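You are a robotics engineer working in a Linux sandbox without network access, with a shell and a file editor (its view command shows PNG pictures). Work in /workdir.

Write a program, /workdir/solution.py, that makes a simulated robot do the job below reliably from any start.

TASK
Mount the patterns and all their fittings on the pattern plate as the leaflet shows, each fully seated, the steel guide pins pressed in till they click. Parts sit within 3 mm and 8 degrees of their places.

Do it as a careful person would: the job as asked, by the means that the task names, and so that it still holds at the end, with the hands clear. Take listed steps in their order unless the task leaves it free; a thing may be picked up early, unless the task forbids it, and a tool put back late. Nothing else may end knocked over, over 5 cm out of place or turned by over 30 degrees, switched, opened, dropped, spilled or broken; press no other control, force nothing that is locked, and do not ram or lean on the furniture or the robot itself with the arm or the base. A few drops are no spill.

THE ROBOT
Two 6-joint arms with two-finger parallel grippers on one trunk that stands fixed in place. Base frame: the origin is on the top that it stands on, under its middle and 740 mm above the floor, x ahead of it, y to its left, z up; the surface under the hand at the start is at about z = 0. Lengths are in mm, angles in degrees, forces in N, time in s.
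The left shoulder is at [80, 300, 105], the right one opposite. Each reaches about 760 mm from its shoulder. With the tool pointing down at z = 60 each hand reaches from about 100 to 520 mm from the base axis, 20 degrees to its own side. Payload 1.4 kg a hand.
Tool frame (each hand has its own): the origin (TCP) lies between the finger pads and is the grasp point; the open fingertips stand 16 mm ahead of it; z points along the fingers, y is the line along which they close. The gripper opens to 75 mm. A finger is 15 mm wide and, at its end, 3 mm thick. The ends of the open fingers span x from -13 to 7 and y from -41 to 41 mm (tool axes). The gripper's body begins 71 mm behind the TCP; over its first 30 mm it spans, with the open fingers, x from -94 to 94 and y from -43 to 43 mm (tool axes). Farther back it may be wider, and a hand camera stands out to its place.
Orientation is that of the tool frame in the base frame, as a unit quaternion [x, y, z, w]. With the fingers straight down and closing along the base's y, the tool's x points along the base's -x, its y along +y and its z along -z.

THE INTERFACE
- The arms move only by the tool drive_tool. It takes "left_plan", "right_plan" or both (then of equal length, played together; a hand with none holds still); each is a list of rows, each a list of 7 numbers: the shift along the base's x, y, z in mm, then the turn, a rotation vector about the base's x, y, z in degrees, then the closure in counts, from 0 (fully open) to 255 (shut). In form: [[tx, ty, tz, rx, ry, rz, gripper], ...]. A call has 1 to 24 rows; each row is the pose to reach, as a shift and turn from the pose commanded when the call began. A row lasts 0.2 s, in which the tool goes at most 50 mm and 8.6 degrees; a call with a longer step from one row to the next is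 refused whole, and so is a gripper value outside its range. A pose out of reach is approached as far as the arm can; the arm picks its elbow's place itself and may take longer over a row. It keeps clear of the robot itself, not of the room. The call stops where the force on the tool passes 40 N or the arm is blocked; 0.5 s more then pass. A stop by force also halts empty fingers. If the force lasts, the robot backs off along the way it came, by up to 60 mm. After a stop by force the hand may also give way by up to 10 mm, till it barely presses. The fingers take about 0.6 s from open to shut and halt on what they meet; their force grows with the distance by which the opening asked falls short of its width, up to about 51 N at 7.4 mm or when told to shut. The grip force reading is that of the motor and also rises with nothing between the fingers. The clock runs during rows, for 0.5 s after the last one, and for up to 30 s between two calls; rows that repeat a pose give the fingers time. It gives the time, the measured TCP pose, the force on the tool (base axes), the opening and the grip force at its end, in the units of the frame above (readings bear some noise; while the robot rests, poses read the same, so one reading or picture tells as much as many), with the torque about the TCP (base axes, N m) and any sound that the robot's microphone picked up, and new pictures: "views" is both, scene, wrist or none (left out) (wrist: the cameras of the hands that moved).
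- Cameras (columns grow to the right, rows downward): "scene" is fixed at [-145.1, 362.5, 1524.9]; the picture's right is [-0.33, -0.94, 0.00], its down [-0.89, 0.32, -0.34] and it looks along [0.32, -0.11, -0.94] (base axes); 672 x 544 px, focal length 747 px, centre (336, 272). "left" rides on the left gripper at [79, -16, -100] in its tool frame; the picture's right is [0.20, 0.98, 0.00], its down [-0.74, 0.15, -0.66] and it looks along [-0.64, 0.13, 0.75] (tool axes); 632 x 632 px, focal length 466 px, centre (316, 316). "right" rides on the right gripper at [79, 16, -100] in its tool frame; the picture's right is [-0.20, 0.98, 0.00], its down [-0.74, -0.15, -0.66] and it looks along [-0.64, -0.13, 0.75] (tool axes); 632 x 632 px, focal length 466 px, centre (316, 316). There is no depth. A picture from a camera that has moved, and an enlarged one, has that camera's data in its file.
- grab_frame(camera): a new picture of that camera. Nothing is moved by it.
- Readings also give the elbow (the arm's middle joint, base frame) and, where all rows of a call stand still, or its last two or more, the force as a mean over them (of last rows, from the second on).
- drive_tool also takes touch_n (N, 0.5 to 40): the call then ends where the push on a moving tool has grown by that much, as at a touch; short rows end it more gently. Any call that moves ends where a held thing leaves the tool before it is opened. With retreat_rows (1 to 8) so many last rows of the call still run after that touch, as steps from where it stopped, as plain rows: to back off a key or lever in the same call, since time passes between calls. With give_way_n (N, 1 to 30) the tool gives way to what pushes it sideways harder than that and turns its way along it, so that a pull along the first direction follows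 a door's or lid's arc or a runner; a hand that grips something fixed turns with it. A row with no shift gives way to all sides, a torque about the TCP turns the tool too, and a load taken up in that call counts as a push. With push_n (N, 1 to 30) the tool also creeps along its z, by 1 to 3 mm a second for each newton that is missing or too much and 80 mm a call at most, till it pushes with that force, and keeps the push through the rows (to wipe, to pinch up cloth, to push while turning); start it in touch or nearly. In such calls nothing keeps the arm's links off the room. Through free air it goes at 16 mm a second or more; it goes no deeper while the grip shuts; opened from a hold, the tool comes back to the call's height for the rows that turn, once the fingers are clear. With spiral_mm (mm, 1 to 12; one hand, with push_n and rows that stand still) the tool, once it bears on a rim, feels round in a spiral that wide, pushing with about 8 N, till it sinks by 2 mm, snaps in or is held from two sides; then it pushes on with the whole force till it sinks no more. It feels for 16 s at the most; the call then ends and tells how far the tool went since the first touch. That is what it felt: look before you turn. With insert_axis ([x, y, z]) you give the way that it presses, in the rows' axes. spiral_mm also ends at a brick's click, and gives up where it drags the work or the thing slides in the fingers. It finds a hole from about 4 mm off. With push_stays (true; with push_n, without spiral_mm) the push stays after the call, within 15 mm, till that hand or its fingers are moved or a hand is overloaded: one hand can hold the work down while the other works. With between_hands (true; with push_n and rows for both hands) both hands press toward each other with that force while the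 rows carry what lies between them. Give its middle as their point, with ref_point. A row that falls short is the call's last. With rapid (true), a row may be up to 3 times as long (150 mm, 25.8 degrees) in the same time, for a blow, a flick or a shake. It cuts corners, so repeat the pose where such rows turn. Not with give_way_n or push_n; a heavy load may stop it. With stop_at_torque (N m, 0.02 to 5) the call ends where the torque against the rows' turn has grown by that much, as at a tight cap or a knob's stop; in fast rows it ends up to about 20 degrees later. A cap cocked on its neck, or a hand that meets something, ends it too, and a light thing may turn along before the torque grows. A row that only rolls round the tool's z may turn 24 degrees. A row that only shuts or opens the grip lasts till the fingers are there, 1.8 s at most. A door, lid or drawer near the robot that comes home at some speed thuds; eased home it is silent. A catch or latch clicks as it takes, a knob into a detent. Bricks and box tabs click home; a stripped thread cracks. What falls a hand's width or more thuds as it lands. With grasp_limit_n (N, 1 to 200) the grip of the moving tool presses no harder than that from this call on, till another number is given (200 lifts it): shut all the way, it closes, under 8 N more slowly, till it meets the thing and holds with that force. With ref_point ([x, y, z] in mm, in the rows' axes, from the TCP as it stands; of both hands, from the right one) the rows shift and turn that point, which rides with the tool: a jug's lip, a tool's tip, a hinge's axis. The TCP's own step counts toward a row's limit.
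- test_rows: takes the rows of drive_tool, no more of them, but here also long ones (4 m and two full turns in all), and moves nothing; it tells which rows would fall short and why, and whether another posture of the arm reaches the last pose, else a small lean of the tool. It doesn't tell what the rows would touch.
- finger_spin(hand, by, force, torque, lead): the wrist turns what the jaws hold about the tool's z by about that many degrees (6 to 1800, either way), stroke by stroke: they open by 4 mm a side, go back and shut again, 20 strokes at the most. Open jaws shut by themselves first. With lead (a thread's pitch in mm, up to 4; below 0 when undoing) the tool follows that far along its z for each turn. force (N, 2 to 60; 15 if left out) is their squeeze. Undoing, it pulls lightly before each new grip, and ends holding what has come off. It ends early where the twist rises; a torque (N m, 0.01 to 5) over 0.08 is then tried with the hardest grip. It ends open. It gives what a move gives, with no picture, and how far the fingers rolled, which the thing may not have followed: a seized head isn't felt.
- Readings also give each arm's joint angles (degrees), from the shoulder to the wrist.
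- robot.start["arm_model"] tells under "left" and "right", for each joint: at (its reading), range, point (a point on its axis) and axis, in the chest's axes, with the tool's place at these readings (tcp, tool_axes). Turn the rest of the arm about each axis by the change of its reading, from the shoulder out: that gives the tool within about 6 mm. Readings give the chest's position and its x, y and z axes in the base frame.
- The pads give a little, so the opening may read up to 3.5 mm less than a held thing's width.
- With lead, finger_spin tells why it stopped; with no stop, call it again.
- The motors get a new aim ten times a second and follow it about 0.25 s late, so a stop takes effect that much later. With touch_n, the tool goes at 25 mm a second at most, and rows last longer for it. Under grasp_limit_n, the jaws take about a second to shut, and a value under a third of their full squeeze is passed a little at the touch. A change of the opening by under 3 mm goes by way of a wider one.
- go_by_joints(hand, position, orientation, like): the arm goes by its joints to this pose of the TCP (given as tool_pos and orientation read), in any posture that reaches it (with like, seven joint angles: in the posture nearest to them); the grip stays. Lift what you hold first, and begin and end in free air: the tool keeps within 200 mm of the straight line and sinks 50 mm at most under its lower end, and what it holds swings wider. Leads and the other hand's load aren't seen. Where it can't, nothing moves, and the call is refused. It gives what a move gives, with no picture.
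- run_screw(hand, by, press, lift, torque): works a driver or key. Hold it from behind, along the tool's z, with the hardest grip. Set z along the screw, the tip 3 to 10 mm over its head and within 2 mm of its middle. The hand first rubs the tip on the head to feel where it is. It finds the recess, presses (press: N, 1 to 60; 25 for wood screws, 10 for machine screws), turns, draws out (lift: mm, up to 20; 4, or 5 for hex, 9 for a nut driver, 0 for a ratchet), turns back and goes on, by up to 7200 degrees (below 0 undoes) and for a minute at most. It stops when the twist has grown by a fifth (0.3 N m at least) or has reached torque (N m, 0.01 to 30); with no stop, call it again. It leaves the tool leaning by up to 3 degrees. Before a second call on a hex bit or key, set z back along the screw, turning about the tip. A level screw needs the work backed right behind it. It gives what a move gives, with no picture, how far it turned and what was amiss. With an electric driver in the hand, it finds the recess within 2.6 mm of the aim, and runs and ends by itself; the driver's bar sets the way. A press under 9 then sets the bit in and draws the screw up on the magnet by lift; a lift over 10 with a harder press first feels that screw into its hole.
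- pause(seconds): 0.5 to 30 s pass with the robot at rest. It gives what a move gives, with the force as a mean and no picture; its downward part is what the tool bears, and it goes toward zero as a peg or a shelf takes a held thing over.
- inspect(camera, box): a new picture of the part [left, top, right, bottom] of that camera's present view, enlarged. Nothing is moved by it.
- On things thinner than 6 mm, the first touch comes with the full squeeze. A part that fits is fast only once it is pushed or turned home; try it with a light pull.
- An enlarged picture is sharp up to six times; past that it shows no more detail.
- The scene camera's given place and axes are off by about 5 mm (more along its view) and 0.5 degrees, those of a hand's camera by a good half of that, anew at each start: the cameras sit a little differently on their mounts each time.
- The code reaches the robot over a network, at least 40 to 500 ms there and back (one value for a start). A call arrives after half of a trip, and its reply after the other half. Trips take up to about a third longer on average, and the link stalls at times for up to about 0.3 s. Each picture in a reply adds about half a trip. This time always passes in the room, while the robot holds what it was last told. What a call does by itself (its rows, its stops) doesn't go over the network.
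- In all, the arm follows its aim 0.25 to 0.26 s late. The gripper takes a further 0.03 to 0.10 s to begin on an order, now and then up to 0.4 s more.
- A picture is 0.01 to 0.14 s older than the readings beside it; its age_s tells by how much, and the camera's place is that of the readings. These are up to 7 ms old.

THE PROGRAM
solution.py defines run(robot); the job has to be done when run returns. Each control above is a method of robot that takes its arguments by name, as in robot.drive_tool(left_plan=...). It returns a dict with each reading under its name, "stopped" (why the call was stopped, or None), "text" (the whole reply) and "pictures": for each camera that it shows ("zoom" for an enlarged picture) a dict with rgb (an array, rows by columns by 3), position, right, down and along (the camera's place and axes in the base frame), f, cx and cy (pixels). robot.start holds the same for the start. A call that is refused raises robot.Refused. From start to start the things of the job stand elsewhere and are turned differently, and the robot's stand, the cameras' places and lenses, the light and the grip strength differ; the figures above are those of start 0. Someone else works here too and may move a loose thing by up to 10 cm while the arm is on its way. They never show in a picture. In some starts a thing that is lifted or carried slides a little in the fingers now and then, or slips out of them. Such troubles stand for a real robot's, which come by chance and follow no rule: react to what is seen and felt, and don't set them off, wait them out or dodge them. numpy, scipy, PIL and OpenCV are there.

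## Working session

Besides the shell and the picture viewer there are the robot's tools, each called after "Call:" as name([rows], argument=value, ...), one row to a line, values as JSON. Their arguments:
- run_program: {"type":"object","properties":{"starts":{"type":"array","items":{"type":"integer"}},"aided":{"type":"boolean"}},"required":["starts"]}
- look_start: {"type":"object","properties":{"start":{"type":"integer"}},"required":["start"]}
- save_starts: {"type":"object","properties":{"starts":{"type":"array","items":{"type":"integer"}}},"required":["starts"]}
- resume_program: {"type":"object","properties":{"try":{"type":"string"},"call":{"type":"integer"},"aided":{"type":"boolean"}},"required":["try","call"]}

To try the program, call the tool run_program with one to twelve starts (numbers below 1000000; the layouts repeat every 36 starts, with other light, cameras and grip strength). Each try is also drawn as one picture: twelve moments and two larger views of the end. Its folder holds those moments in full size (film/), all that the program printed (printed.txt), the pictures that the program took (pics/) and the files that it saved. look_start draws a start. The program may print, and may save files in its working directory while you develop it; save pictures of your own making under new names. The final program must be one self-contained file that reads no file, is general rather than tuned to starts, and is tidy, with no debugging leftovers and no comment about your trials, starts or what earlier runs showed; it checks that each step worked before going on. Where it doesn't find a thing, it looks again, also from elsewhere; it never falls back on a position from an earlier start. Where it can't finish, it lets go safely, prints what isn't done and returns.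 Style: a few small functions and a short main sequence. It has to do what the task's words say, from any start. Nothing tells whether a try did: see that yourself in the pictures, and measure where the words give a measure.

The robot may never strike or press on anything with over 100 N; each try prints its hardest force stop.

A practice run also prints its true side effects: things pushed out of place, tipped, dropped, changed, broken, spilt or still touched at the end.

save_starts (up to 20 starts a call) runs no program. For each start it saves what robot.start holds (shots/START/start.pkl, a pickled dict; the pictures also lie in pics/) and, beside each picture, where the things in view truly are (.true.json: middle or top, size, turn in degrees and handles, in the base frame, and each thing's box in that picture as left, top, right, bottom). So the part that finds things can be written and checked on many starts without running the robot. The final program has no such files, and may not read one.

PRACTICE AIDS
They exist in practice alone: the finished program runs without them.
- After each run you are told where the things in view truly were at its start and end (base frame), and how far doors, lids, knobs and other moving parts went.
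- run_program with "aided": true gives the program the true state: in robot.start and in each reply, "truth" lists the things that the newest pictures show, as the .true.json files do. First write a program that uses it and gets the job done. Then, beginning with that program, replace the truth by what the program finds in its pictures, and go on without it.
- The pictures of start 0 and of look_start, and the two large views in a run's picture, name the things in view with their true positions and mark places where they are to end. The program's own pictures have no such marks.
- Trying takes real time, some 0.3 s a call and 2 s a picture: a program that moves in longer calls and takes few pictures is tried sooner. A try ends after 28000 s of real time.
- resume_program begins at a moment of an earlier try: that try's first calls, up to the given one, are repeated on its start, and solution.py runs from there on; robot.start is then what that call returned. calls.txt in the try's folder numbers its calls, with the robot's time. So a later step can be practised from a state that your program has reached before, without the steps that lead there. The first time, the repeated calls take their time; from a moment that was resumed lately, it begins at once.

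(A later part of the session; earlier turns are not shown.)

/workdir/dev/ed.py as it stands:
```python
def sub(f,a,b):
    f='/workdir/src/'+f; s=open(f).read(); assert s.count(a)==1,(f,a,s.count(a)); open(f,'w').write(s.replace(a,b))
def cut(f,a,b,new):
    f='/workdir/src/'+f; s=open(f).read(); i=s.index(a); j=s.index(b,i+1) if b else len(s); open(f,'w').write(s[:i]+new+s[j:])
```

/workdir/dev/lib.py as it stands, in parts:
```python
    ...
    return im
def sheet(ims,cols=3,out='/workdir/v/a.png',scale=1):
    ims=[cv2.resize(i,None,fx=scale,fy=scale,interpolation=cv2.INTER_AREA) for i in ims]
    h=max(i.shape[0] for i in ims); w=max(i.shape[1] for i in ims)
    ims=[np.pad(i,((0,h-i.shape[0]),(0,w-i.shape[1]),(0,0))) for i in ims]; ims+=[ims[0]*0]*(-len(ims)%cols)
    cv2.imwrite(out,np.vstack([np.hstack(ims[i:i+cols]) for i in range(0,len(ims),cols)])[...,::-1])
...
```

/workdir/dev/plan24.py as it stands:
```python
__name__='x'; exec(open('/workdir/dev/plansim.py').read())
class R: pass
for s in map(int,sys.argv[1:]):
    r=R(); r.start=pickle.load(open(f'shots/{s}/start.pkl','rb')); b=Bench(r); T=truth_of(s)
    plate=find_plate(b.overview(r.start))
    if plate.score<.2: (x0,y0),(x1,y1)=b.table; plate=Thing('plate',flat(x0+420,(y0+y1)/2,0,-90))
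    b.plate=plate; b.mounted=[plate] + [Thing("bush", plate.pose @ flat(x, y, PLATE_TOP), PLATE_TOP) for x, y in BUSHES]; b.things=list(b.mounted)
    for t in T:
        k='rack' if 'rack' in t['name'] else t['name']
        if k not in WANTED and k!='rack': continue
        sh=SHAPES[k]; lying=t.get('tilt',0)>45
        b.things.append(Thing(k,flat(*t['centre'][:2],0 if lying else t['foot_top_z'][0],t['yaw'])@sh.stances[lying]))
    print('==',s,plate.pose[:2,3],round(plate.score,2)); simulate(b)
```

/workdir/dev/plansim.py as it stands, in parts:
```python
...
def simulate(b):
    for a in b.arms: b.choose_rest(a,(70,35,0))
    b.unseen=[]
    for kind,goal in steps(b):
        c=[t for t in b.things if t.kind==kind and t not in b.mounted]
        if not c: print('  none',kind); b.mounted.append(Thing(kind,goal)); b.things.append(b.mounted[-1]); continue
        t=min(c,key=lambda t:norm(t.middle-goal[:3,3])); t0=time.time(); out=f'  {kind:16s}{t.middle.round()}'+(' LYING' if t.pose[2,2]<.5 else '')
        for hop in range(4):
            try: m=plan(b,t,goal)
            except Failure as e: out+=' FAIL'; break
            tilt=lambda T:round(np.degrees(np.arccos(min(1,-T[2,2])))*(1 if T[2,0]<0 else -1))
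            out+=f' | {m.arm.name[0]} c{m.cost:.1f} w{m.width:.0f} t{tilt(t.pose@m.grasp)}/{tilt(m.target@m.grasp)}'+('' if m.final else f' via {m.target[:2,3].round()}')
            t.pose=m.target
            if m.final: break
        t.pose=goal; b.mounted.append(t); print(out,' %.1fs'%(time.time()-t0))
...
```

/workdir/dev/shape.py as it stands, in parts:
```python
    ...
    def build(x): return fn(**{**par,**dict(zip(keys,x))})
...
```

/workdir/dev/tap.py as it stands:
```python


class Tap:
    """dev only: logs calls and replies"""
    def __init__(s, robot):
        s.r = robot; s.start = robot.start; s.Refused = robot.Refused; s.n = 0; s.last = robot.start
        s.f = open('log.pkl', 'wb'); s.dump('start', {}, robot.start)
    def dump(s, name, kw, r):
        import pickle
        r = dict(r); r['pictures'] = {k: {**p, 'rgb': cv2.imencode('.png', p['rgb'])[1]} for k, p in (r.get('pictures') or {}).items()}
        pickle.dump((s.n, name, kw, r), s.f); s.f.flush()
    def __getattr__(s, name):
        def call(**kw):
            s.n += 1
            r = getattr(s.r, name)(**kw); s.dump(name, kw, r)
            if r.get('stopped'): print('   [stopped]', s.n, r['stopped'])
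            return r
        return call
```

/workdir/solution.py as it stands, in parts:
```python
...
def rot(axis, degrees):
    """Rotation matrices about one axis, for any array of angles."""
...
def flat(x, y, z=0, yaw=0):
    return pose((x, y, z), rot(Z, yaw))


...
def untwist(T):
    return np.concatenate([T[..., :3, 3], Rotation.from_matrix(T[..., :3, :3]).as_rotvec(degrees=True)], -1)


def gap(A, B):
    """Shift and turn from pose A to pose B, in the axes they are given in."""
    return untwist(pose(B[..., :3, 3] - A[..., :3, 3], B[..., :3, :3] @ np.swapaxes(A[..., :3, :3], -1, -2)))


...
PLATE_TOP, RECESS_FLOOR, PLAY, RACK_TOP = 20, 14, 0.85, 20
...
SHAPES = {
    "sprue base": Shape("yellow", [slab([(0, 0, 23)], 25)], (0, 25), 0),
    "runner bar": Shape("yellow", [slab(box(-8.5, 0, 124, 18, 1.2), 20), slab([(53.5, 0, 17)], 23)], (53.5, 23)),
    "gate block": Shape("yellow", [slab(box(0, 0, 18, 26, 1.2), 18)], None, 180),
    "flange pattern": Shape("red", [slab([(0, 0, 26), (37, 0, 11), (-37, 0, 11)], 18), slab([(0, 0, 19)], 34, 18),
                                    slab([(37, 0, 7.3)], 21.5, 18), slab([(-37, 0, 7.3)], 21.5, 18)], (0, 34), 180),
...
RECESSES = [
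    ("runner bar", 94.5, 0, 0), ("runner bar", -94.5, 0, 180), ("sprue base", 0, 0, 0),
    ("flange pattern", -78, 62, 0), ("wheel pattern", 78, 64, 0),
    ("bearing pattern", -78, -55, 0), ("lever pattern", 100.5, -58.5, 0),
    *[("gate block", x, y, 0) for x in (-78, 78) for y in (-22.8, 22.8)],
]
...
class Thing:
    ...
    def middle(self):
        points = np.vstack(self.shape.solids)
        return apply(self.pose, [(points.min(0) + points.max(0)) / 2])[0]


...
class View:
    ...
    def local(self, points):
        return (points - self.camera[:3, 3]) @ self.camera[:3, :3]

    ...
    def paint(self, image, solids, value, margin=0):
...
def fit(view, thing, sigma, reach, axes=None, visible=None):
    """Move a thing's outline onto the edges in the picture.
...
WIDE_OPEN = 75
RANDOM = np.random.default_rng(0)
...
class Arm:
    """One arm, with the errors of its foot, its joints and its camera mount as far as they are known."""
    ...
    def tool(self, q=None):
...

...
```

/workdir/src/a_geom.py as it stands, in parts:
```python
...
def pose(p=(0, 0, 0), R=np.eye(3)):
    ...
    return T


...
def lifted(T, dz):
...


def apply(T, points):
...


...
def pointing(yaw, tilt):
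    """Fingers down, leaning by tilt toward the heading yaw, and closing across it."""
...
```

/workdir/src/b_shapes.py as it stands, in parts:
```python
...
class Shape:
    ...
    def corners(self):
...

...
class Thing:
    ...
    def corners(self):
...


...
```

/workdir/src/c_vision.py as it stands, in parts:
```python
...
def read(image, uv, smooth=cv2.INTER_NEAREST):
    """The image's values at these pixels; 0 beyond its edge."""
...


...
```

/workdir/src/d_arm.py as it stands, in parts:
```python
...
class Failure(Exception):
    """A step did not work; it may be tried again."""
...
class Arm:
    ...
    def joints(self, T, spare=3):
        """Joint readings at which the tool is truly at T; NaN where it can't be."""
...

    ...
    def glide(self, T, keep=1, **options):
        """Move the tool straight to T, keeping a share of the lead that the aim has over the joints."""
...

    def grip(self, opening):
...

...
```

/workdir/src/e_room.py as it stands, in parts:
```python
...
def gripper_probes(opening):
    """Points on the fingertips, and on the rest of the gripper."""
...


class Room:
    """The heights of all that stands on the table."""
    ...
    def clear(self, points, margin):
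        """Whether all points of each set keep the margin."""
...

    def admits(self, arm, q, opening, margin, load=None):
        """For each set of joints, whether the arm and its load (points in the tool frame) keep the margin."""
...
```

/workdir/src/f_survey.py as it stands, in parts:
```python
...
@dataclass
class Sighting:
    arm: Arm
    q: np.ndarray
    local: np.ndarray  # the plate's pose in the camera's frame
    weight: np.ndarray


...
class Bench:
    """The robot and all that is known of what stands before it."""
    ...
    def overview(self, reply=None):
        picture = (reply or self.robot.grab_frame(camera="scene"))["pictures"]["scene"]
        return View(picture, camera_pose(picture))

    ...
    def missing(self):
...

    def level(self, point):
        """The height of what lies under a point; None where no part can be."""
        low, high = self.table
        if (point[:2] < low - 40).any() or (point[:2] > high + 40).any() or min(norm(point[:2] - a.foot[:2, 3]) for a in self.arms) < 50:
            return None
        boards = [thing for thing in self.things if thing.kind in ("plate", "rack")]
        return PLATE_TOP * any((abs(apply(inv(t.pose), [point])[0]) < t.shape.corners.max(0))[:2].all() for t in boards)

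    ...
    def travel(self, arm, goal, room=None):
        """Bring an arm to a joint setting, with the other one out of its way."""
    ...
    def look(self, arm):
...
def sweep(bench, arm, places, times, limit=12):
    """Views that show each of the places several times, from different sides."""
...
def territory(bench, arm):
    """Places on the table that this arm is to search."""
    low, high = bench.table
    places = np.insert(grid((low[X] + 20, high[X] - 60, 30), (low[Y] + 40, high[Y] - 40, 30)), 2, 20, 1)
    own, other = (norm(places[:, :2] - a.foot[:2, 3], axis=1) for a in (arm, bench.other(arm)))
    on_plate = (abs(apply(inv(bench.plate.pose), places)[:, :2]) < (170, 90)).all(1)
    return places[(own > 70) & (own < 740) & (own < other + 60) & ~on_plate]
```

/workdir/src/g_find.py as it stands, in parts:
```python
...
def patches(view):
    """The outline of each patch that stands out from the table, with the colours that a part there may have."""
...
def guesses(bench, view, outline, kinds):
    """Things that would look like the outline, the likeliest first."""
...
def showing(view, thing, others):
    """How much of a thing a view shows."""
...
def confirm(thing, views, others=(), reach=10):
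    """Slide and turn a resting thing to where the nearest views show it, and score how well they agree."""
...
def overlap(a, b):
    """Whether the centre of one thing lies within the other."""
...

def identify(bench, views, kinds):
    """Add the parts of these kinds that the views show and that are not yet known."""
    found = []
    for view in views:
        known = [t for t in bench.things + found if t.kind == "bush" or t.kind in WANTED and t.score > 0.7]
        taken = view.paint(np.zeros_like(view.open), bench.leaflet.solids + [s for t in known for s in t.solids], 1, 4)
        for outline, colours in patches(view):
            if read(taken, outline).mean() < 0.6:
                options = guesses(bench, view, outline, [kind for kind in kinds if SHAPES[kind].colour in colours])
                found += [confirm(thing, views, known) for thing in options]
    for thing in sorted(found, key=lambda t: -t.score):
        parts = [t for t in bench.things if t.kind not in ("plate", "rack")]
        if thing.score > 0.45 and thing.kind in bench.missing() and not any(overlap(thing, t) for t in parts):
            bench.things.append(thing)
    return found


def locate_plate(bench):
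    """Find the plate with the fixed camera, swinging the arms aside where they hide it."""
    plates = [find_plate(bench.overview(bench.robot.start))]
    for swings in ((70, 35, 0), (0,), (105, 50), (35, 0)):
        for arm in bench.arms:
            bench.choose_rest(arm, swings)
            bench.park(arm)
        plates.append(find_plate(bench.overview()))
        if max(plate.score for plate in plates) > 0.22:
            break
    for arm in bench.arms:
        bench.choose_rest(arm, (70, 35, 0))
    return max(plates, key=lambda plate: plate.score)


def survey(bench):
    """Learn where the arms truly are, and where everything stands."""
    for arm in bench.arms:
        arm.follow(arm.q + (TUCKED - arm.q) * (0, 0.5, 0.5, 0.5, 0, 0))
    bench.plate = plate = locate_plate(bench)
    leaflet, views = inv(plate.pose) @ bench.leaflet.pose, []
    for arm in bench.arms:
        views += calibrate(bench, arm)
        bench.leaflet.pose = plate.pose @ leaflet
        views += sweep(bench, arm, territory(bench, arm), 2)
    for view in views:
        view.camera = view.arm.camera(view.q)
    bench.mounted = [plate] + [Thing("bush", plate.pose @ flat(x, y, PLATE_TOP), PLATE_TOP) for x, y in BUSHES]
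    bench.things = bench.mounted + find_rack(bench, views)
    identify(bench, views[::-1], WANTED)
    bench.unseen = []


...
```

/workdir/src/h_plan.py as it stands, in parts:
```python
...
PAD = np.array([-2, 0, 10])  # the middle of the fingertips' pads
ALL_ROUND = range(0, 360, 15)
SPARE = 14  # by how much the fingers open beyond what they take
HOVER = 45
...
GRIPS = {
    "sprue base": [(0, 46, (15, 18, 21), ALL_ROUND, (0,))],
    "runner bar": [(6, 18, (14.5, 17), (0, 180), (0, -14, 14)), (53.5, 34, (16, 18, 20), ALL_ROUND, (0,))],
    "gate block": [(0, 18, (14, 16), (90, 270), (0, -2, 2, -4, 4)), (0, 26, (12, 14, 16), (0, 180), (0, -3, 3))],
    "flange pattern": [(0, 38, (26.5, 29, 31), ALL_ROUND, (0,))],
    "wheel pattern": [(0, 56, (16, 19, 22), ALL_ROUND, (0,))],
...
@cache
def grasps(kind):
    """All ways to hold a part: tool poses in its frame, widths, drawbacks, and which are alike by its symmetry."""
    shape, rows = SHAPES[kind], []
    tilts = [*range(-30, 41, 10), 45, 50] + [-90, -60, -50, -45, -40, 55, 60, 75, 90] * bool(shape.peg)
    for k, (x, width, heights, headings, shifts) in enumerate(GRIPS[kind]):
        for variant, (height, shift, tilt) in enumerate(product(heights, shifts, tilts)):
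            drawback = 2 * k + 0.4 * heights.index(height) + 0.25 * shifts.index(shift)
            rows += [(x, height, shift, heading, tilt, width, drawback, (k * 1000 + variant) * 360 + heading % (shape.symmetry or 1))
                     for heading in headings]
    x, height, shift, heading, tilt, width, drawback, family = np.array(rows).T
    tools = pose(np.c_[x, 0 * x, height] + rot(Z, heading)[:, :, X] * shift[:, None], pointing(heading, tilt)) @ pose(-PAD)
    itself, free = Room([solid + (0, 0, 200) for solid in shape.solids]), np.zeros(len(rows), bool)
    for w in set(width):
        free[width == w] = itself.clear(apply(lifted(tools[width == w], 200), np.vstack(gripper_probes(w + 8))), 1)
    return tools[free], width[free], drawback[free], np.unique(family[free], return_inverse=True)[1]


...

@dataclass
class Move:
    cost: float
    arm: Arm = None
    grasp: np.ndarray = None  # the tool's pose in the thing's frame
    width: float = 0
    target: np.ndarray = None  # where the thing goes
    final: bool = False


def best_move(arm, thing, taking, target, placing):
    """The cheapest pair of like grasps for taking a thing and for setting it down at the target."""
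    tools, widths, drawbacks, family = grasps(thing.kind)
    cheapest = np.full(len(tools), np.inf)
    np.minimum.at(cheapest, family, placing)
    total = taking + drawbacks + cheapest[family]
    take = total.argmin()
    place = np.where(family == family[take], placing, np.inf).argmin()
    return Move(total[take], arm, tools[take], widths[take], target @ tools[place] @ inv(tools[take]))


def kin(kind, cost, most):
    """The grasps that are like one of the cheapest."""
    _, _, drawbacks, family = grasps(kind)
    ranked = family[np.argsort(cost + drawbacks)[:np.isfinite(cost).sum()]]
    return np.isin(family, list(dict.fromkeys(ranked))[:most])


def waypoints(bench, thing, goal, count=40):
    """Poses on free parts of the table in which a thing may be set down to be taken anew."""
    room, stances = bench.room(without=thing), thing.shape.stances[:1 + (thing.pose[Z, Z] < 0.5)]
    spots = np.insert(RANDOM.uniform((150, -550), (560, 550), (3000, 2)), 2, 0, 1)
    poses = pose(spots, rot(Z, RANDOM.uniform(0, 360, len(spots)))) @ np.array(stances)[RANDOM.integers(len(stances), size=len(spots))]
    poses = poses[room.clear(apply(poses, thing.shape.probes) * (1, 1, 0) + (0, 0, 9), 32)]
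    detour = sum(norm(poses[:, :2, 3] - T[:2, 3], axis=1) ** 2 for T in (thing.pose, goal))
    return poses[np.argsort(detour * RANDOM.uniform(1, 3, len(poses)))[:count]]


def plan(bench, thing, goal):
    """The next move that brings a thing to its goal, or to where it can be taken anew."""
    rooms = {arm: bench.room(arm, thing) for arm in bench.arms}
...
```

```bash
cd /workdir && python3 - <<'E'
exec(open('/workdir/dev/ed.py').read())
cut('h_plan.py','@cache\ndef grasps','@dataclass\nclass Move','''@dataclass
class Grasps:
    tools: np.ndarray  # the tool's poses in the part's frame
    holds: np.ndarray  # the same once the fingers, if they came askew, have squared the part
    askew: np.ndarray
    widths: np.ndarray
    openings: np.ndarray
    drawbacks: np.ndarray
    family: np.ndarray  # the same for grasps that the part's symmetry makes alike


@cache
def grasps(kind):
    shape, rows = SHAPES[kind], []
    tilts = [*range(-30, 41, 10), 45, 50] + [-90, -60, -50, -45, -40, 55, 60, 75, 90] * bool(shape.peg)
    for k, (x, width, heights, headings, shifts) in enumerate(GRIPS[kind]):
        for variant, (height, shift, tilt) in enumerate(product(heights, shifts, tilts)):
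            drawback = 2 * k + 0.4 * heights.index(height) + 0.25 * shifts.index(shift) + (shift / 25) ** 2
            for heading, askew in product(headings, (0, -18, 18, -32, 32) if tilt >= 30 and headings is not ALL_ROUND else (0,)):
                rows.append((x, height, shift, heading, askew, tilt, width, drawback + abs(askew) / 2,
                             (k * 1000 + variant) * 360 + heading % (shape.symmetry or 1)))
    x, height, shift, heading, askew, tilt, width, drawback, family = np.array(rows).T
    pads = np.c_[x, 0 * x, height] + rot(Z, heading)[:, :, X] * shift[:, None]
    tools, holds = (pose(pads, pointing(heading + turn, tilt)) @ pose(-PAD) for turn in (askew, 0))
    opening = np.minimum(width + SPARE + 30 * (askew != 0), WIDE_OPEN)
    itself, free = Room([solid + (0, 0, 200) for solid in shape.solids]), np.ones(len(rows), bool)
    for poses, gaps in ((holds, width + 8), (tools, opening)):
        for w in set(gaps):
            free[gaps == w] &= itself.clear(apply(lifted(poses[gaps == w], 200), np.vstack(gripper_probes(w))), 1)
    return Grasps(*(a[free] for a in (tools, holds, askew != 0, width, opening, drawback)), np.unique(family[free], return_inverse=True)[1])


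def above(T, height):
    """A tool pose over T: straight up at first, and then drawn back a little if the hand leans."""
    return pose(T[..., :3, Z] * (1, 1, 0) * -0.6 * max(height - 15, 0) + (0, 0, height)) @ T


def hover_height(thing):
    return max(HOVER, thing.corners[:, Z].max() - thing.pose[Z, 3] - 10)


def effort(arm, room, thing, T, which=True):
    """How awkward each of the chosen grasps is with the thing at T; infinite where it can't be done."""
    options = grasps(thing.kind)
    cost, tools = np.full(len(options.tools), np.inf), T @ options.tools
    which = which & (abs(tools[:, Z, Y]) < 0.2) & (tools[:, Z, Z] < -0.5)
    tools, openings, askew = tools[which], options.openings[which], options.askew[which]
    q = arm.joints(tools) + 0 * arm.joints(above(tools, 15)) + 0 * arm.joints(above(tools, hover_height(replace(thing, pose=T))))
    swept = apply(tools[askew] @ inv(options.holds[which][askew]), thing.shape.probes)
    q[np.flatnonzero(askew)[~room.clear(swept * (1, 1, 0) + (0, 0, 9), 6)]] = np.nan
    tight = np.full(len(q), np.inf)
    for opening in set(openings):
        free = (openings == opening) & ~np.isnan(q[:, 0])
        for margin, drawback in ((2, 3), (4, 1.5), (7, 0.5), (12, 0)):
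            free[free] = room.admits(arm, q[free], opening, margin)
            tight[free] = drawback
    lean = np.degrees(np.arccos(-tools[:, Z, Z].clip(-1, 1)))
    limits = np.minimum(q - arm.low, arm.high - q)
    cost[which] = np.nan_to_num(tight + (lean / 30) ** 2 + ((1 - limits / (20, 20, 45, 8, 25, 15)).clip(0) ** 2).sum(1) * 4
                                + (q[:, 4] / 50) ** 2, nan=np.inf, posinf=np.inf)
    return cost


''')
cut('h_plan.py','@dataclass\nclass Move',None,'''@dataclass
class Move:
    cost: float
    arm: Arm
    grasp: int
    target: np.ndarray  # where the thing goes
    final: bool = False


def best_move(arm, thing, taking, target, placing):
    """The cheapest pair of like grasps for taking a thing and for setting it down at the target."""
    options = grasps(thing.kind)
    placing, cheapest = np.where(options.askew, np.inf, placing), np.full(len(placing), np.inf)
    np.minimum.at(cheapest, options.family, placing)
    total = taking + options.drawbacks + cheapest[options.family]
    take = total.argmin()
    place = np.where(options.family == options.family[take], placing, np.inf).argmin()
    return Move(total[take], arm, take, target @ options.holds[place] @ inv(options.holds[take]))


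def kin(kind, cost, most=12):
    """The grasps that are like one of the cheapest."""
    options = grasps(kind)
    ranked = options.family[np.argsort(cost + options.drawbacks)[:np.isfinite(cost).sum()]]
    return np.isin(options.family, list(dict.fromkeys(ranked))[:most])


def waypoints(bench, thing, goal, takers, placers, count=40):
    """Poses on free parts of the table in which a thing may be set down to be taken anew."""
    room, stances = bench.room(without=thing), thing.shape.stances[:1 + (thing.pose[Z, Z] < 0.5)]
    spots = np.insert(RANDOM.uniform((150, bench.table[0, Y] + 90), (560, bench.table[1, Y] - 90), (3000, 2)), 2, 0, 1)
    poses = pose(spots, rot(Z, RANDOM.uniform(0, 360, len(spots)))) @ np.array(stances)[RANDOM.integers(len(stances), size=len(spots))]
    poses = poses[room.clear(apply(poses, thing.shape.probes) * (1, 1, 0) + (0, 0, 9), 30)]
    strain = sum(np.min([abs(norm(poses[:, :2, 3] - arm.foot[:2, 3], axis=1) - 340).clip(60) for arm in arms or bench.arms], 0)
                 for arms in (takers, placers))
    detour = sum(norm(poses[:, :2, 3] - T[:2, 3], axis=1) for T in (thing.pose, goal))
    return poses[np.argsort(strain + detour / 8 + RANDOM.uniform(0, 100, len(poses)))[:count]]


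def plan(bench, thing, goal):
    """The next move that brings a thing to its goal, or to where it can be taken anew."""
    rooms = {arm: bench.room(arm, thing) for arm in bench.arms}
    taking, placing = ({arm: effort(arm, rooms[arm], thing, T) for arm in rooms} for T in (thing.pose, goal))
    best = min((replace(best_move(arm, thing, taking[arm], goal, placing[arm]), final=True) for arm in rooms), key=lambda m: m.cost)
    if best.cost > 12:
        useful = {arm: kin(thing.kind, taking[arm]) | kin(thing.kind, placing[arm]) for arm in rooms}
        able = [[arm for arm in rooms if costs[arm].min() < 10] for costs in (taking, placing)]
        for T in waypoints(bench, thing, goal, *able):
            there = {arm: effort(arm, rooms[arm], thing, T, useful[arm]) for arm in rooms}
            first = min((best_move(arm, thing, taking[arm], T, there[arm]) for arm in rooms), key=lambda m: m.cost)
            onward = min(best_move(arm, thing, there[arm], goal, placing[arm]).cost for arm in rooms)
            first.cost += 6 + min(onward, 30 + norm(T[:2, 3] - goal[:2, 3]) / 20)
            best = min(best, first, key=lambda m: m.cost)
    if best.cost == np.inf:
        raise Failure("no hand can take it")
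    return best
''')
sub('h_plan.py','(0, -14, 14)), (53.5','(0, -14, 14, -40, 40)), (53.5')
E
python3 - <<'E'
s=open('/workdir/dev/plansim.py').read()
s=s.replace("            out+=f' | {m.arm","            G=grasps(kind); m.width=G.widths[m.grasp]; ask='ASKEW'*int(G.askew[m.grasp]); m.grasp=G.holds[m.grasp]\n            out+=f' | {ask}{m.arm")
open('/workdir/dev/plansim.py','w').write(s)
E
python3 dev/plan24.py $(seq 0 11) > /tmp/p1.txt 2>&1 & python3 dev/plan24.py $(seq 12 23) > /tmp/p2.txt 2>&1; wait; cat /tmp/p1.txt /tmp/p2.txt > /tmp/p.txt; grep -c via /tmp/p.txt; grep -c '|' /tmp/p.txt; grep -E 'ASK|FAIL|LYING|Error|c2[2-9]\.|c[3-9][0-9]\.|via.*via' /tmp/p.txt
```

```text
62
384
  core print      [ 201. -219.   11.] LYING | r c10.6 w22 t-38/55  0.2s
  sprue pin       [ 551. -509.   12.] LYING | r c58.0 w24 t32/32 via [ 404. -363.] | r c7.7 w24 t-37/55  1.4s
  runner bar      [603. 680.  12.] | ASKEWl c24.3 w18 t45/45 via [223. 645.] | l c1.9 w18 t0/0  1.2s
  bearing pattern [563. 607.  25.] | ASKEWl c20.1 w29 t45/45 via [313. 594.] | l c0.0 w29 t0/0  2.5s
  runner bar      [629. 594.  12.] | ASKEWl c30.9 w18 t45/45 via [322.  11.] | l c1.9 w18 t0/0  1.1s
```

```bash
cd /workdir && python3 - <<'E'
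exec(open('/workdir/dev/ed.py').read())
cut('g_find.py','def identify(','def locate_plate(','''def identify(bench, views):
    """Add the parts that the views show and that are not yet known."""
    found, parts = [], [t for t in bench.things if t.kind not in ("plate", "rack")]
    for view in views:
        known = parts + [t for t in found if t.score > 0.7]
        taken = view.paint(np.zeros_like(view.open), bench.leaflet.solids + [s for t in known for s in t.solids], 1, 4)
        for outline, colours in patches(view):
            if read(taken, outline).mean() < 0.6:
                options = guesses(bench, view, outline, [kind for kind in WANTED if SHAPES[kind].colour in colours])
                found += [confirm(thing, views, known) for thing in options]
    for thing in sorted(found, key=lambda t: -t.score):
        if thing.score > (0.45 if thing.kind in bench.missing() else 0.65) and not any(overlap(thing, t) for t in parts):
            parts.append(thing)
            bench.things.append(thing)
            if len(views) < 20: print("    new", thing.kind, thing.middle, round(thing.score, 2), round(thing.pose[Z, Z], 1))  #DBG


def observe(bench, view, wanted=None):
    """Bring the loose parts up to date with a close view."""
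    for thing in bench.loose():
        if thing is not view.arm.held and norm(view.local(thing.middle)) < 350 and showing(view, thing, bench.things) > 0.6:
            seen = confirm(replace(thing), [view], [t for t in bench.things if t is not thing], 16)
            if seen.score > 0.4:
                thing.pose = seen.pose
            elif thing is wanted or sum(t.kind == thing.kind for t in bench.things) > WANTED[thing.kind]:
                print("    gone", thing.kind, thing.middle, round(seen.score, 2))  #DBG
                bench.things.remove(thing)
    identify(bench, [view])


def search(bench, kind, near=None):
    """Look for a part: first round where it was, and then all over the table."""
    for radius in (130, 260, np.inf)[2 * (near is None):]:
        for arm in sorted(bench.arms, key=lambda arm: near is not None and norm(near - arm.foot[:3, 3])):
            places = territory(bench, arm)
            places = places if near is None else places[norm(places - near, axis=1) < radius]
            if len(places):
                identify(bench, list(sweep(bench, arm, places, 2)))
            if kind not in bench.missing():
                return


''')
sub('g_find.py','identify(bench, views[::-1], WANTED)','identify(bench, views[::-1])')
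sub('f_survey.py','''    def level(self, point):''','''    def loose(self):
        return [thing for thing in self.things if thing.kind in WANTED and thing not in self.mounted]

    def level(self, point):''')
sub('f_survey.py','''    on_plate = (abs(apply(inv(bench.plate.pose), places)[:, :2]) < (170, 90)).all(1)
    return places[(own > 70) & (own < 740) & (own < other + 60) & ~on_plate]''','''    return places[(own > 70) & (own < 740) & (own < other + 60)]''')
E
cat > src/i_handle.py <<'E'


# ---------------------------------------------------------------- handling


def settle(arm, T, tolerance, tries=4):
    """Bring the tool to T, making up for what the joints lag behind."""
    for _ in range(tries):
        arm.glide(T)
        miss = gap(arm.tool(), T)
        print("      settle", miss, arm.reply[arm.name + "_wrist_force"])  #DBG
        if norm(miss[:2]) < tolerance and abs(miss[Z]) < 2 * tolerance and norm(miss[3:]) < 1.5 * tolerance:
            break


def hover(bench, arm, T, heights):
    """Go to the first of some heights over T that the arm can reach with room to spare."""
    room, load = bench.room(arm, arm.held), arm.held and apply(arm.hold, arm.held.shape.probes)
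    q = arm.joints(np.array([above(T, height) for height in heights]))
    worth = 1 * ~np.isnan(q[:, 0]) + room.admits(arm, q, arm.opening, 3, load) + room.admits(arm, q, arm.opening, 10, load)
    if not worth.any():
        raise Failure("it is out of reach")
    bench.travel(arm, q[worth.argmax()], room)


def take(bench, thing, move):
    arm, options, planned = move.arm, grasps(thing.kind), thing.pose
    grasp, low = options.tools[move.grasp], hover_height(thing)
    arm.opening = WIDE_OPEN
    for heights in ((low + 50, low + 25, low), (low,)):
        hover(bench, arm, thing.pose @ grasp, heights)
        view = bench.look(arm)
        observe(bench, view, thing)
        if thing not in bench.things or (abs(gap(planned, thing.pose)) > 10).any():
            raise Failure("it is not where it was")
    found = fit(view, [thing], (4, 4, 2, 0.3, 0.3, 4), 6, others=bench.things)
    print("    take", untwist(inv(pose(thing.middle)) @ found.move @ pose(thing.middle)), round(found.share, 2), gap(planned, thing.pose))  #DBG
    T = found.move @ thing.pose @ grasp
    arm.opening = options.openings[move.grasp]
    arm.glide(above(T, 15 + (low - HOVER) / 2))
    settle(arm, above(T, 15), 1.5, 2)
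    settle(arm, T, 1, 3)
    arm.hold = inv(arm.tool()) @ T @ inv(options.holds[move.grasp])
    arm.grip(0)
    print("    grip", arm.width, arm.reply[arm.name + "_finger_force"], gap(arm.tool(), T))  #DBG
    if abs(arm.width - options.widths[move.grasp] + 1) > 5:
        let_go(arm, options.openings[move.grasp], low)
        raise Failure("the fingers missed it")
    arm.held = thing
    arm.glide(above(T, 15))
    arm.glide(above(T, low), keep=0)


def let_go(arm, opening, height):
    T, arm.held = arm.tool(), None
    arm.grip(opening)
    arm.glide(above(T, 15), keep=0.5)
    arm.glide(above(T, height), keep=0, rest=2)


def sight_held(bench, view):
    """Measure how the thing lies in the hand."""
    arm, thing = view.arm, view.arm.held
    axes = arm.tool() @ pose(PAD)
    found = fit(view, [replace(thing, floor=-100)], (4, 2.5, 4, 1.5, 6, 1.5), 24, axes)
    print("    held", untwist(inv(axes) @ found.move @ axes), round(found.share, 2), found.count, np.sqrt(np.diag(found.spread)))  #DBG
    if found.share < 0.5:
        raise Failure("it can't be made out in the hand")
    thing.pose = found.move @ thing.pose
    arm.hold = inv(arm.tool()) @ thing.pose


def sight_assembly(bench, view, holder, point):
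    """The move from where a holder on the plate is thought to be to where this view has it."""
    axes = pose(point)
    found = fit(view, bench.mounted, (8, 8, 5, 1, 1, 1.5), 20, axes, bench.things)
    print("    plate", untwist(inv(axes) @ found.move @ axes), round(found.share, 2), found.count, np.sqrt(np.diag(found.spread)))  #DBG
    if found.share < 0.4:
        raise Failure("the plate can't be made out")
    if holder is bench.plate:
        return found.move
    others = [replace(t, pose=found.move @ t.pose) if t in bench.mounted else t for t in bench.things if t is not holder]
    fine = fit(view, [replace(holder, pose=found.move @ holder.pose)], (1, 1, 0.3, 0.2, 0.2, 0.5), 5, axes, others)
    print("    holder", untwist(inv(axes) @ fine.move @ axes), round(fine.share, 2), fine.count)  #DBG
    return fine.move @ found.move if fine.share > 0.5 else found.move


def mount(bench, move, holder):
    arm, thing = move.arm, move.arm.held
    depth = thing.shape.peg or PLATE_TOP - RECESS_FLOOR
    hover(bench, arm, move.target @ inv(arm.hold), (HOVER, 60, 80))
    for height in (depth + 14, depth + 6):
        view = bench.look(arm)
        sight_held(bench, view)
        T = sight_assembly(bench, view, holder, move.target[:3, 3]) @ move.target @ inv(arm.hold)
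        settle(arm, above(T, height), 1, 2)
    settle(arm, above(T, depth + 2.5), 0.5)
    for height in (depth - 2, 0, 0):
        arm.glide(lifted(T, height))
        print("      down", height, gap(arm.tool(), T), gap(arm.tool(), arm.tool(arm.aim))[:3], arm.reply[arm.name + "_wrist_force"], arm.reply.get("sound"))  #DBG
    let_go(arm, grasps(thing.kind).widths[move.grasp] + SPARE, hover_height(thing))
    arm.grip(WIDE_OPEN)
    view = bench.look(arm)
    thing.pose, thing.floor = move.target, move.target[Z, 3] + depth + 0.5
    shift = sight_assembly(bench, view, bench.plate, thing.middle)
    axes = pose(thing.middle)
    found = fit(view, [replace(thing, pose=shift @ thing.pose)], (3, 3, 3, 3, 3, 3), 12, axes, [t for t in bench.things if t is not thing])
    print("    check", untwist(inv(axes) @ found.move @ axes), round(found.share, 2), found.count)  #DBG
    bench.mounted.append(thing)


def set_down(bench, move):
    arm, thing = move.arm, move.arm.held
    hover(bench, arm, move.target @ inv(arm.hold), (HOVER, 60, 80))
    sight_held(bench, bench.look(arm))
    T = move.target @ inv(arm.hold)
    settle(arm, above(T, 6), 1, 3)
    for height in (0, -1):
        arm.glide(lifted(T, height))
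        print("      down", height, gap(arm.tool(), T), gap(arm.tool(), arm.tool(arm.aim))[:3], arm.reply[arm.name + "_wrist_force"])  #DBG
    thing.pose, thing.floor = move.target, -10
    let_go(arm, grasps(thing.kind).widths[move.grasp] + SPARE, hover_height(thing))
E
cat > src/j_main.py <<'E'


# -------------------------------------------------------------------- task

PIN_HOLDERS = [("core print", ("flange pattern", "wheel pattern", "lever pattern")), ("sprue pin", ("sprue base",)),
               ("riser pin", ("runner bar",)), ("guide pin", ("bush",))]


def steps(bench):
    """The leaflet's steps: a kind of part, what takes it, and its pose in that."""
    for kind, x, y, turn in RECESSES:
        yield kind, bench.plate, flat(x, y, RECESS_FLOOR, turn)
    for kind, holders in PIN_HOLDERS:
        for holder in [thing for thing in bench.mounted if thing.kind in holders]:
            x, z = holder.shape.hole
            yield kind, holder, flat(x, 0, z - SHAPES[kind].peg)


def fit_part(bench, kind, holder, place):
    for _ in range(5):
        goal = holder.pose @ place
        thing = min((t for t in bench.loose() if t.kind == kind), key=lambda t: norm(t.middle - goal[:3, 3]))
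        move = plan(bench, thing, goal)
        G = grasps(kind); print(f"  {kind} {thing.middle.round()} {move.arm.name} c{move.cost:.1f} w{G.widths[move.grasp]} tilt {np.degrees(np.arcsin(-(move.target @ G.holds[move.grasp])[Z, X])):.0f} final {move.final} {move.target[:2, 3].round()} call {bench.robot.n}")  #DBG
        try:
            take(bench, thing, move)
            if move.final:
                return mount(bench, move, holder)
            set_down(bench, move)
        except Failure as failure:
            print("  FAILURE", failure)  #DBG
            if move.arm.held:
                raise
E
cat > dev/main.py <<'E'

RESUME = None
def snapshot(b, k):
    import pickle
    r = b.robot; b.robot = None
    for a in b.arms: a.robot = None; a.reply = {x: y for x, y in a.reply.items() if x != 'pictures'}
    import io
    class P(pickle.Pickler):
        def reducer_override(s, o):
            return NotImplemented
        def persistent_id(s, o):
            return o.__name__ if isinstance(o, type) and o.__name__ in ('Bench', 'Arm', 'Thing', 'Sighting') else None
    import copyreg
    def plain(o): return dict(o.__dict__)
    T = list(dict.fromkeys(b.things + b.mounted))
    d = dict(k=k, arms=[{x: y for x, y in a.__dict__.items() if x not in ('lens', 'held', 'robot')} for a in b.arms], things=[plain(t) for t in T],
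             mounted=[T.index(t) for t in b.mounted], table=b.table, leaflet=plain(b.leaflet), lens=[{**a.lens, 'rgb': a.lens['rgb'].shape} for a in b.arms])
    pickle.dump(d, open(f'snap_{r.n}.pkl', 'wb'))
    b.robot = r
    for a in b.arms: a.robot = r
def restore(robot, d):
    b = Bench.__new__(Bench); b.robot = robot; b.arms = []
    for x, lens in zip(d['arms'], d['lens']):
        a = Arm.__new__(Arm); a.__dict__.update(x); a.robot = robot; a.held = None; a.lens = {**lens, 'rgb': np.zeros(lens['rgb'], np.uint8)}; b.arms.append(a)
    b.things = [Thing(**t) for t in d['things']]; b.mounted = [b.things[i] for i in d['mounted']]; b.plate = b.mounted[0]
    b.table, b.leaflet, b.unseen, b.sightings = d['table'], Thing(**d['leaflet']), [], []
    return b
def begin(robot):
    import pickle, base64, time
    np.set_printoptions(precision=1, suppress=True, linewidth=200)
    robot = Tap(robot)
    if RESUME:
        d = pickle.loads(base64.b64decode(RESUME[1])); robot.n = RESUME[0]
        return restore(robot, d), d['k']
    b = Bench(robot); survey(b); print('survey', robot.n, round(time.process_time()), b.missing(), [(t.kind, round(float(t.score), 2)) for t in b.loose() if t.score < .7])
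    return b, 0
E
cat > dev/run1.py <<'E'
def run(robot):
    b, k0 = begin(robot)
    for k, step in enumerate(steps(b)):
        if k < k0: continue
        snapshot(b, k)
        if k >= LAST: break
        fit_part(b, *step)
LAST = 3
E
cat > build.sh <<'E'
#!/bin/bash
# build.sh            final;   build.sh dev/run1.py [snapshot file]   dev
cd /workdir
if [ $# = 0 ]; then cat src/*.py | grep -v '#DBG' > solution.py
else cat src/*.py dev/tap.py dev/main.py $1 > solution.py
  if [ -n "$2" ]; then n=$(basename $2 .pkl | sed 's/snap_//'); echo "RESUME = ($n, '$(base64 -w0 $2)')" >> solution.py; fi
fi
python3 -c "import ast;ast.parse(open('solution.py').read())" && wc -l solution.py
E
./build.sh dev/run1.py
```

```text
1495 solution.py
```

Call:
run_program(starts=[0])

```text
start 0: the program crashed; ended at 260 s after 128 calls; force stops 0; side effects: none; picture: runs/014_start0/film.png
truly, at the start (base frame, mm): flange pattern middle [271.0, 380.0, 17.0], turned 100.0 degrees; wheel pattern middle [398.0, 654.0, 16.0], turned 43.0 degrees; bearing pattern middle [381.0, 383.0, 25.0], turned 74.0 degrees; lever pattern middle [616.0, 411.0, 16.0], turned 152.0 degrees; sprue base middle [509.0, 19.0, 13.0], turned 135.0 degrees; runner bar middle [224.0, 547.0, 12.0], turned 110.0 degrees; runner bar middle [496.0, 494.0, 12.0], turned -180.0 degrees; gate block middle [289.0, -127.0, 9.0], turned -97.0 degrees; gate block middle [131.0, 3.0, 9.0], turned -137.0 degrees; gate block middle [601.0, -269.0, 9.0], turned -162.0 degrees; gate block middle [187.0, 21.0, 9.0], turned 173.0 degrees; core print middle [366.0, -368.0, 16.0], turned -62.0 degrees; core print middle [129.0, -93.0, 16.0], turned -13.0 degrees; core print middle [398.0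, -123.0, 16.0], turned -45.0 degrees; riser pin middle [568.0, -170.0, 31.0], turned -110.0 degrees; riser pin middle [543.0, -409.0, 31.0], turned -20.0 degrees
truly, at the end (base frame, mm): flange pattern middle [271.0, 380.0, 17.0], turned 100.0 degrees; wheel pattern middle [398.0, 654.0, 16.0], turned 43.0 degrees; bearing pattern middle [381.0, 383.0, 25.0], turned 74.0 degrees; lever pattern middle [616.0, 411.0, 16.0], turned 152.0 degrees; sprue base middle [509.0, 19.0, 13.0], turned 135.0 degrees; runner bar middle [351.0, 24.0, 29.0], turned -90.0 degrees; runner bar middle [581.0, 457.0, 12.0], turned -179.0 degrees; gate block middle [289.0, -127.0, 9.0], turned -97.0 degrees; gate block middle [131.0, 3.0, 9.0], turned -137.0 degrees; gate block middle [601.0, -269.0, 9.0], turned -162.0 degrees; gate block middle [187.0, 21.0, 9.0], turned 173.0 degrees; core print middle [366.0, -368.0, 16.0], turned -62.0 degrees; core print middle [129.0, -93.0, 16.0], turned -13.0 degrees; core print middle [398.0, -123.0, 16.0], turned -45.0 degrees; riser pin middle [568.0, -170.0, 31.0], turned -110.0 degrees; riser pin middle [543.0, -409.0, 31.0], turned -20.0 degrees
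survey 98 18 Counter() []
  runner bar [510. 485.  11.] left c9.1 w18.0 tilt 10 final False [369. 538.] call 98
    gone runner bar [510.3 485.1  11.5] 0.0
  FAILURE it is not where it was
  runner bar [239. 543.  12.] left c2.5 w18.0 tilt 0 final True [353.  17.] call 101
    take [0.  0.1 1.5 0.1 0.1 0.1] 0.79 [-1.1  1.4  0.   0.   0.  -0.1]
      settle [ 0.  -1.   0.4 -0.2  0.1 -0. ] [0.5, -0.3, -0.4]
      settle [ 0.1  0.6 -0.5  0.2 -0.2 -0. ] [0.1, 0.5, 0.5]
    grip 17.4 50.8 [ 0.   0.6  0.3  0.5 -0.3 -0.1]
    held [-0.4  0.7  0.7  0.6  1.5  0.4] 0.98 149 [0.1 0.2 0.5 0.6 0.5 0.1]
    plate [-0.3 -0.   0.3 -0.3 -0.2 -0.1] 0.99 307 [0.1 0.1 0.1 0.1 0.1 0.1]
      settle [ 0.4 -0.1  2.2 -0.5 -0.4  0.1] [1.7, -2.7, 0.0]
      settle [ 0.8 -0.8  2.3 -0.5 -0.3  0.2] [-1.5, 0.5, -1.1]
    held [ 0.   0.1  0.1  0.2 -0.1 -0. ] 0.99 148 [0.1 0.2 0.5 0.6 0.5 0.1]
    plate [ 0.5  0.   0.5 -0.4 -0.2 -0. ] 0.99 270 [0.1 0.1 0.1 0.1 0.1 0.1]
      settle [-0.  -0.1 -1.7  0.3  0.1 -0.1] [4.8, -4.9, 0.3]
      settle [ 1.3  0.5 -1.8  0.2  0.1  0.1] [-2.1, 2.9, -1.8]
      settle [-0.   0.1 -0.6  0.3  0.1 -0.1] [-1.4, 1.5, -0.8]
      down 4 [-0.9  0.7 -5.9  0.4  0.3 -0.1] [ 1.1 -0.  -1.1] [-0.1, 0.1, 1.2] None
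      down 0 [-0.2  1.7 -6.1  0.3  0.3  0. ] [ 0.9  1.6 -7.2] [2.9, -2.0, 3.8] None
      down 0 [-0.3  0.9 -4.2  0.4  0.4  0. ] [  0.5   2.6 -11.5] [-3.6, 4.6, 1.0] None
    plate [ 1.2  0.9  0.3 -0.2 -0.   0.1] 0.97 202 [0.1 0.1 0.1 0.1 0.1 0.1]
    check [ 0.7 -2.2  1.8 -4.2 -1.1 -0.2] 0.94 176
Traceback (most recent call last):
  File "solution.py", line 1494, in run
    fit_part(b, *step)
    ~~~~~~~~^^^^^^^^^^
  File "solution.py", line 1422, in fit_part
    thing = min((t for t in bench.loose() if t.kind == kind), key=lambda t: norm(t.middle - goal[:3, 3]))
ValueError: min() iterable argument is empty
```

```bash
cd /workdir && cat > dev/pics.py <<'E'
import sys,glob,cv2,numpy as np
run=sys.argv[1]; lo,hi=int(sys.argv[2]),int(sys.argv[3]); sc=float(sys.argv[4]) if len(sys.argv)>4 else .6
F=[f for f in sorted(glob.glob(f'/workdir/runs/{run}/pics/*.png'),key=lambda f:int(f.split('/')[-1].split('_')[0])) if lo<=int(f.split('/')[-1].split('_')[0])<=hi]
ims=[]
for f in F:
    im=cv2.imread(f); im=(255*(im/255)**.75).astype(np.uint8); im=cv2.resize(im[:500],None,fx=sc,fy=sc,interpolation=cv2.INTER_AREA); cv2.putText(im,f.split('/')[-1][:-4],(3,14),0,.5,(0,255,255),1); ims.append(im)
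h=max(i.shape[0] for i in ims); w=max(i.shape[1] for i in ims); cols=max(1,min(len(ims),1600//w))
ims=[np.pad(i,((0,h-i.shape[0]),(0,w-i.shape[1]),(0,0))) for i in ims]; ims+=[ims[0]*0]*(-len(ims)%cols)
cv2.imwrite('/workdir/v/a.png',np.vstack([np.hstack(ims[i:i+cols]) for i in range(0,len(ims),cols)]))
E
python3 dev/pics.py 014_start0 99 130 .8; sed -n 98,130p runs/014_start0/calls.txt | tr '\n' ';'
```

```text
98 201.0 s grab_frame;99 218.6 s drive_tool;100 223.0 s drive_tool;101 223.2 s grab_frame;102 228.3 s drive_tool;103 228.6 s grab_frame;104 230.6 s drive_tool;105 230.8 s grab_frame;106 232.5 s drive_tool;107 233.4 s drive_tool;108 234.3 s drive_tool;109 235.6 s drive_tool;110 236.5 s drive_tool;111 237.6 s drive_tool;112 243.1 s drive_tool;113 245.6 s drive_tool;114 245.8 s grab_frame;115 247.6 s drive_tool;116 248.5 s drive_tool;117 248.7 s grab_frame;118 249.8 s drive_tool;119 250.7 s drive_tool;120 251.6 s drive_tool;121 252.5 s drive_tool;122 253.3 s drive_tool;123 254.2 s drive_tool;124 255.3 s drive_tool;125 256.2 s drive_tool;126 257.6 s drive_tool;127 259.1 s drive_tool;128 259.3 s grab_frame;
```

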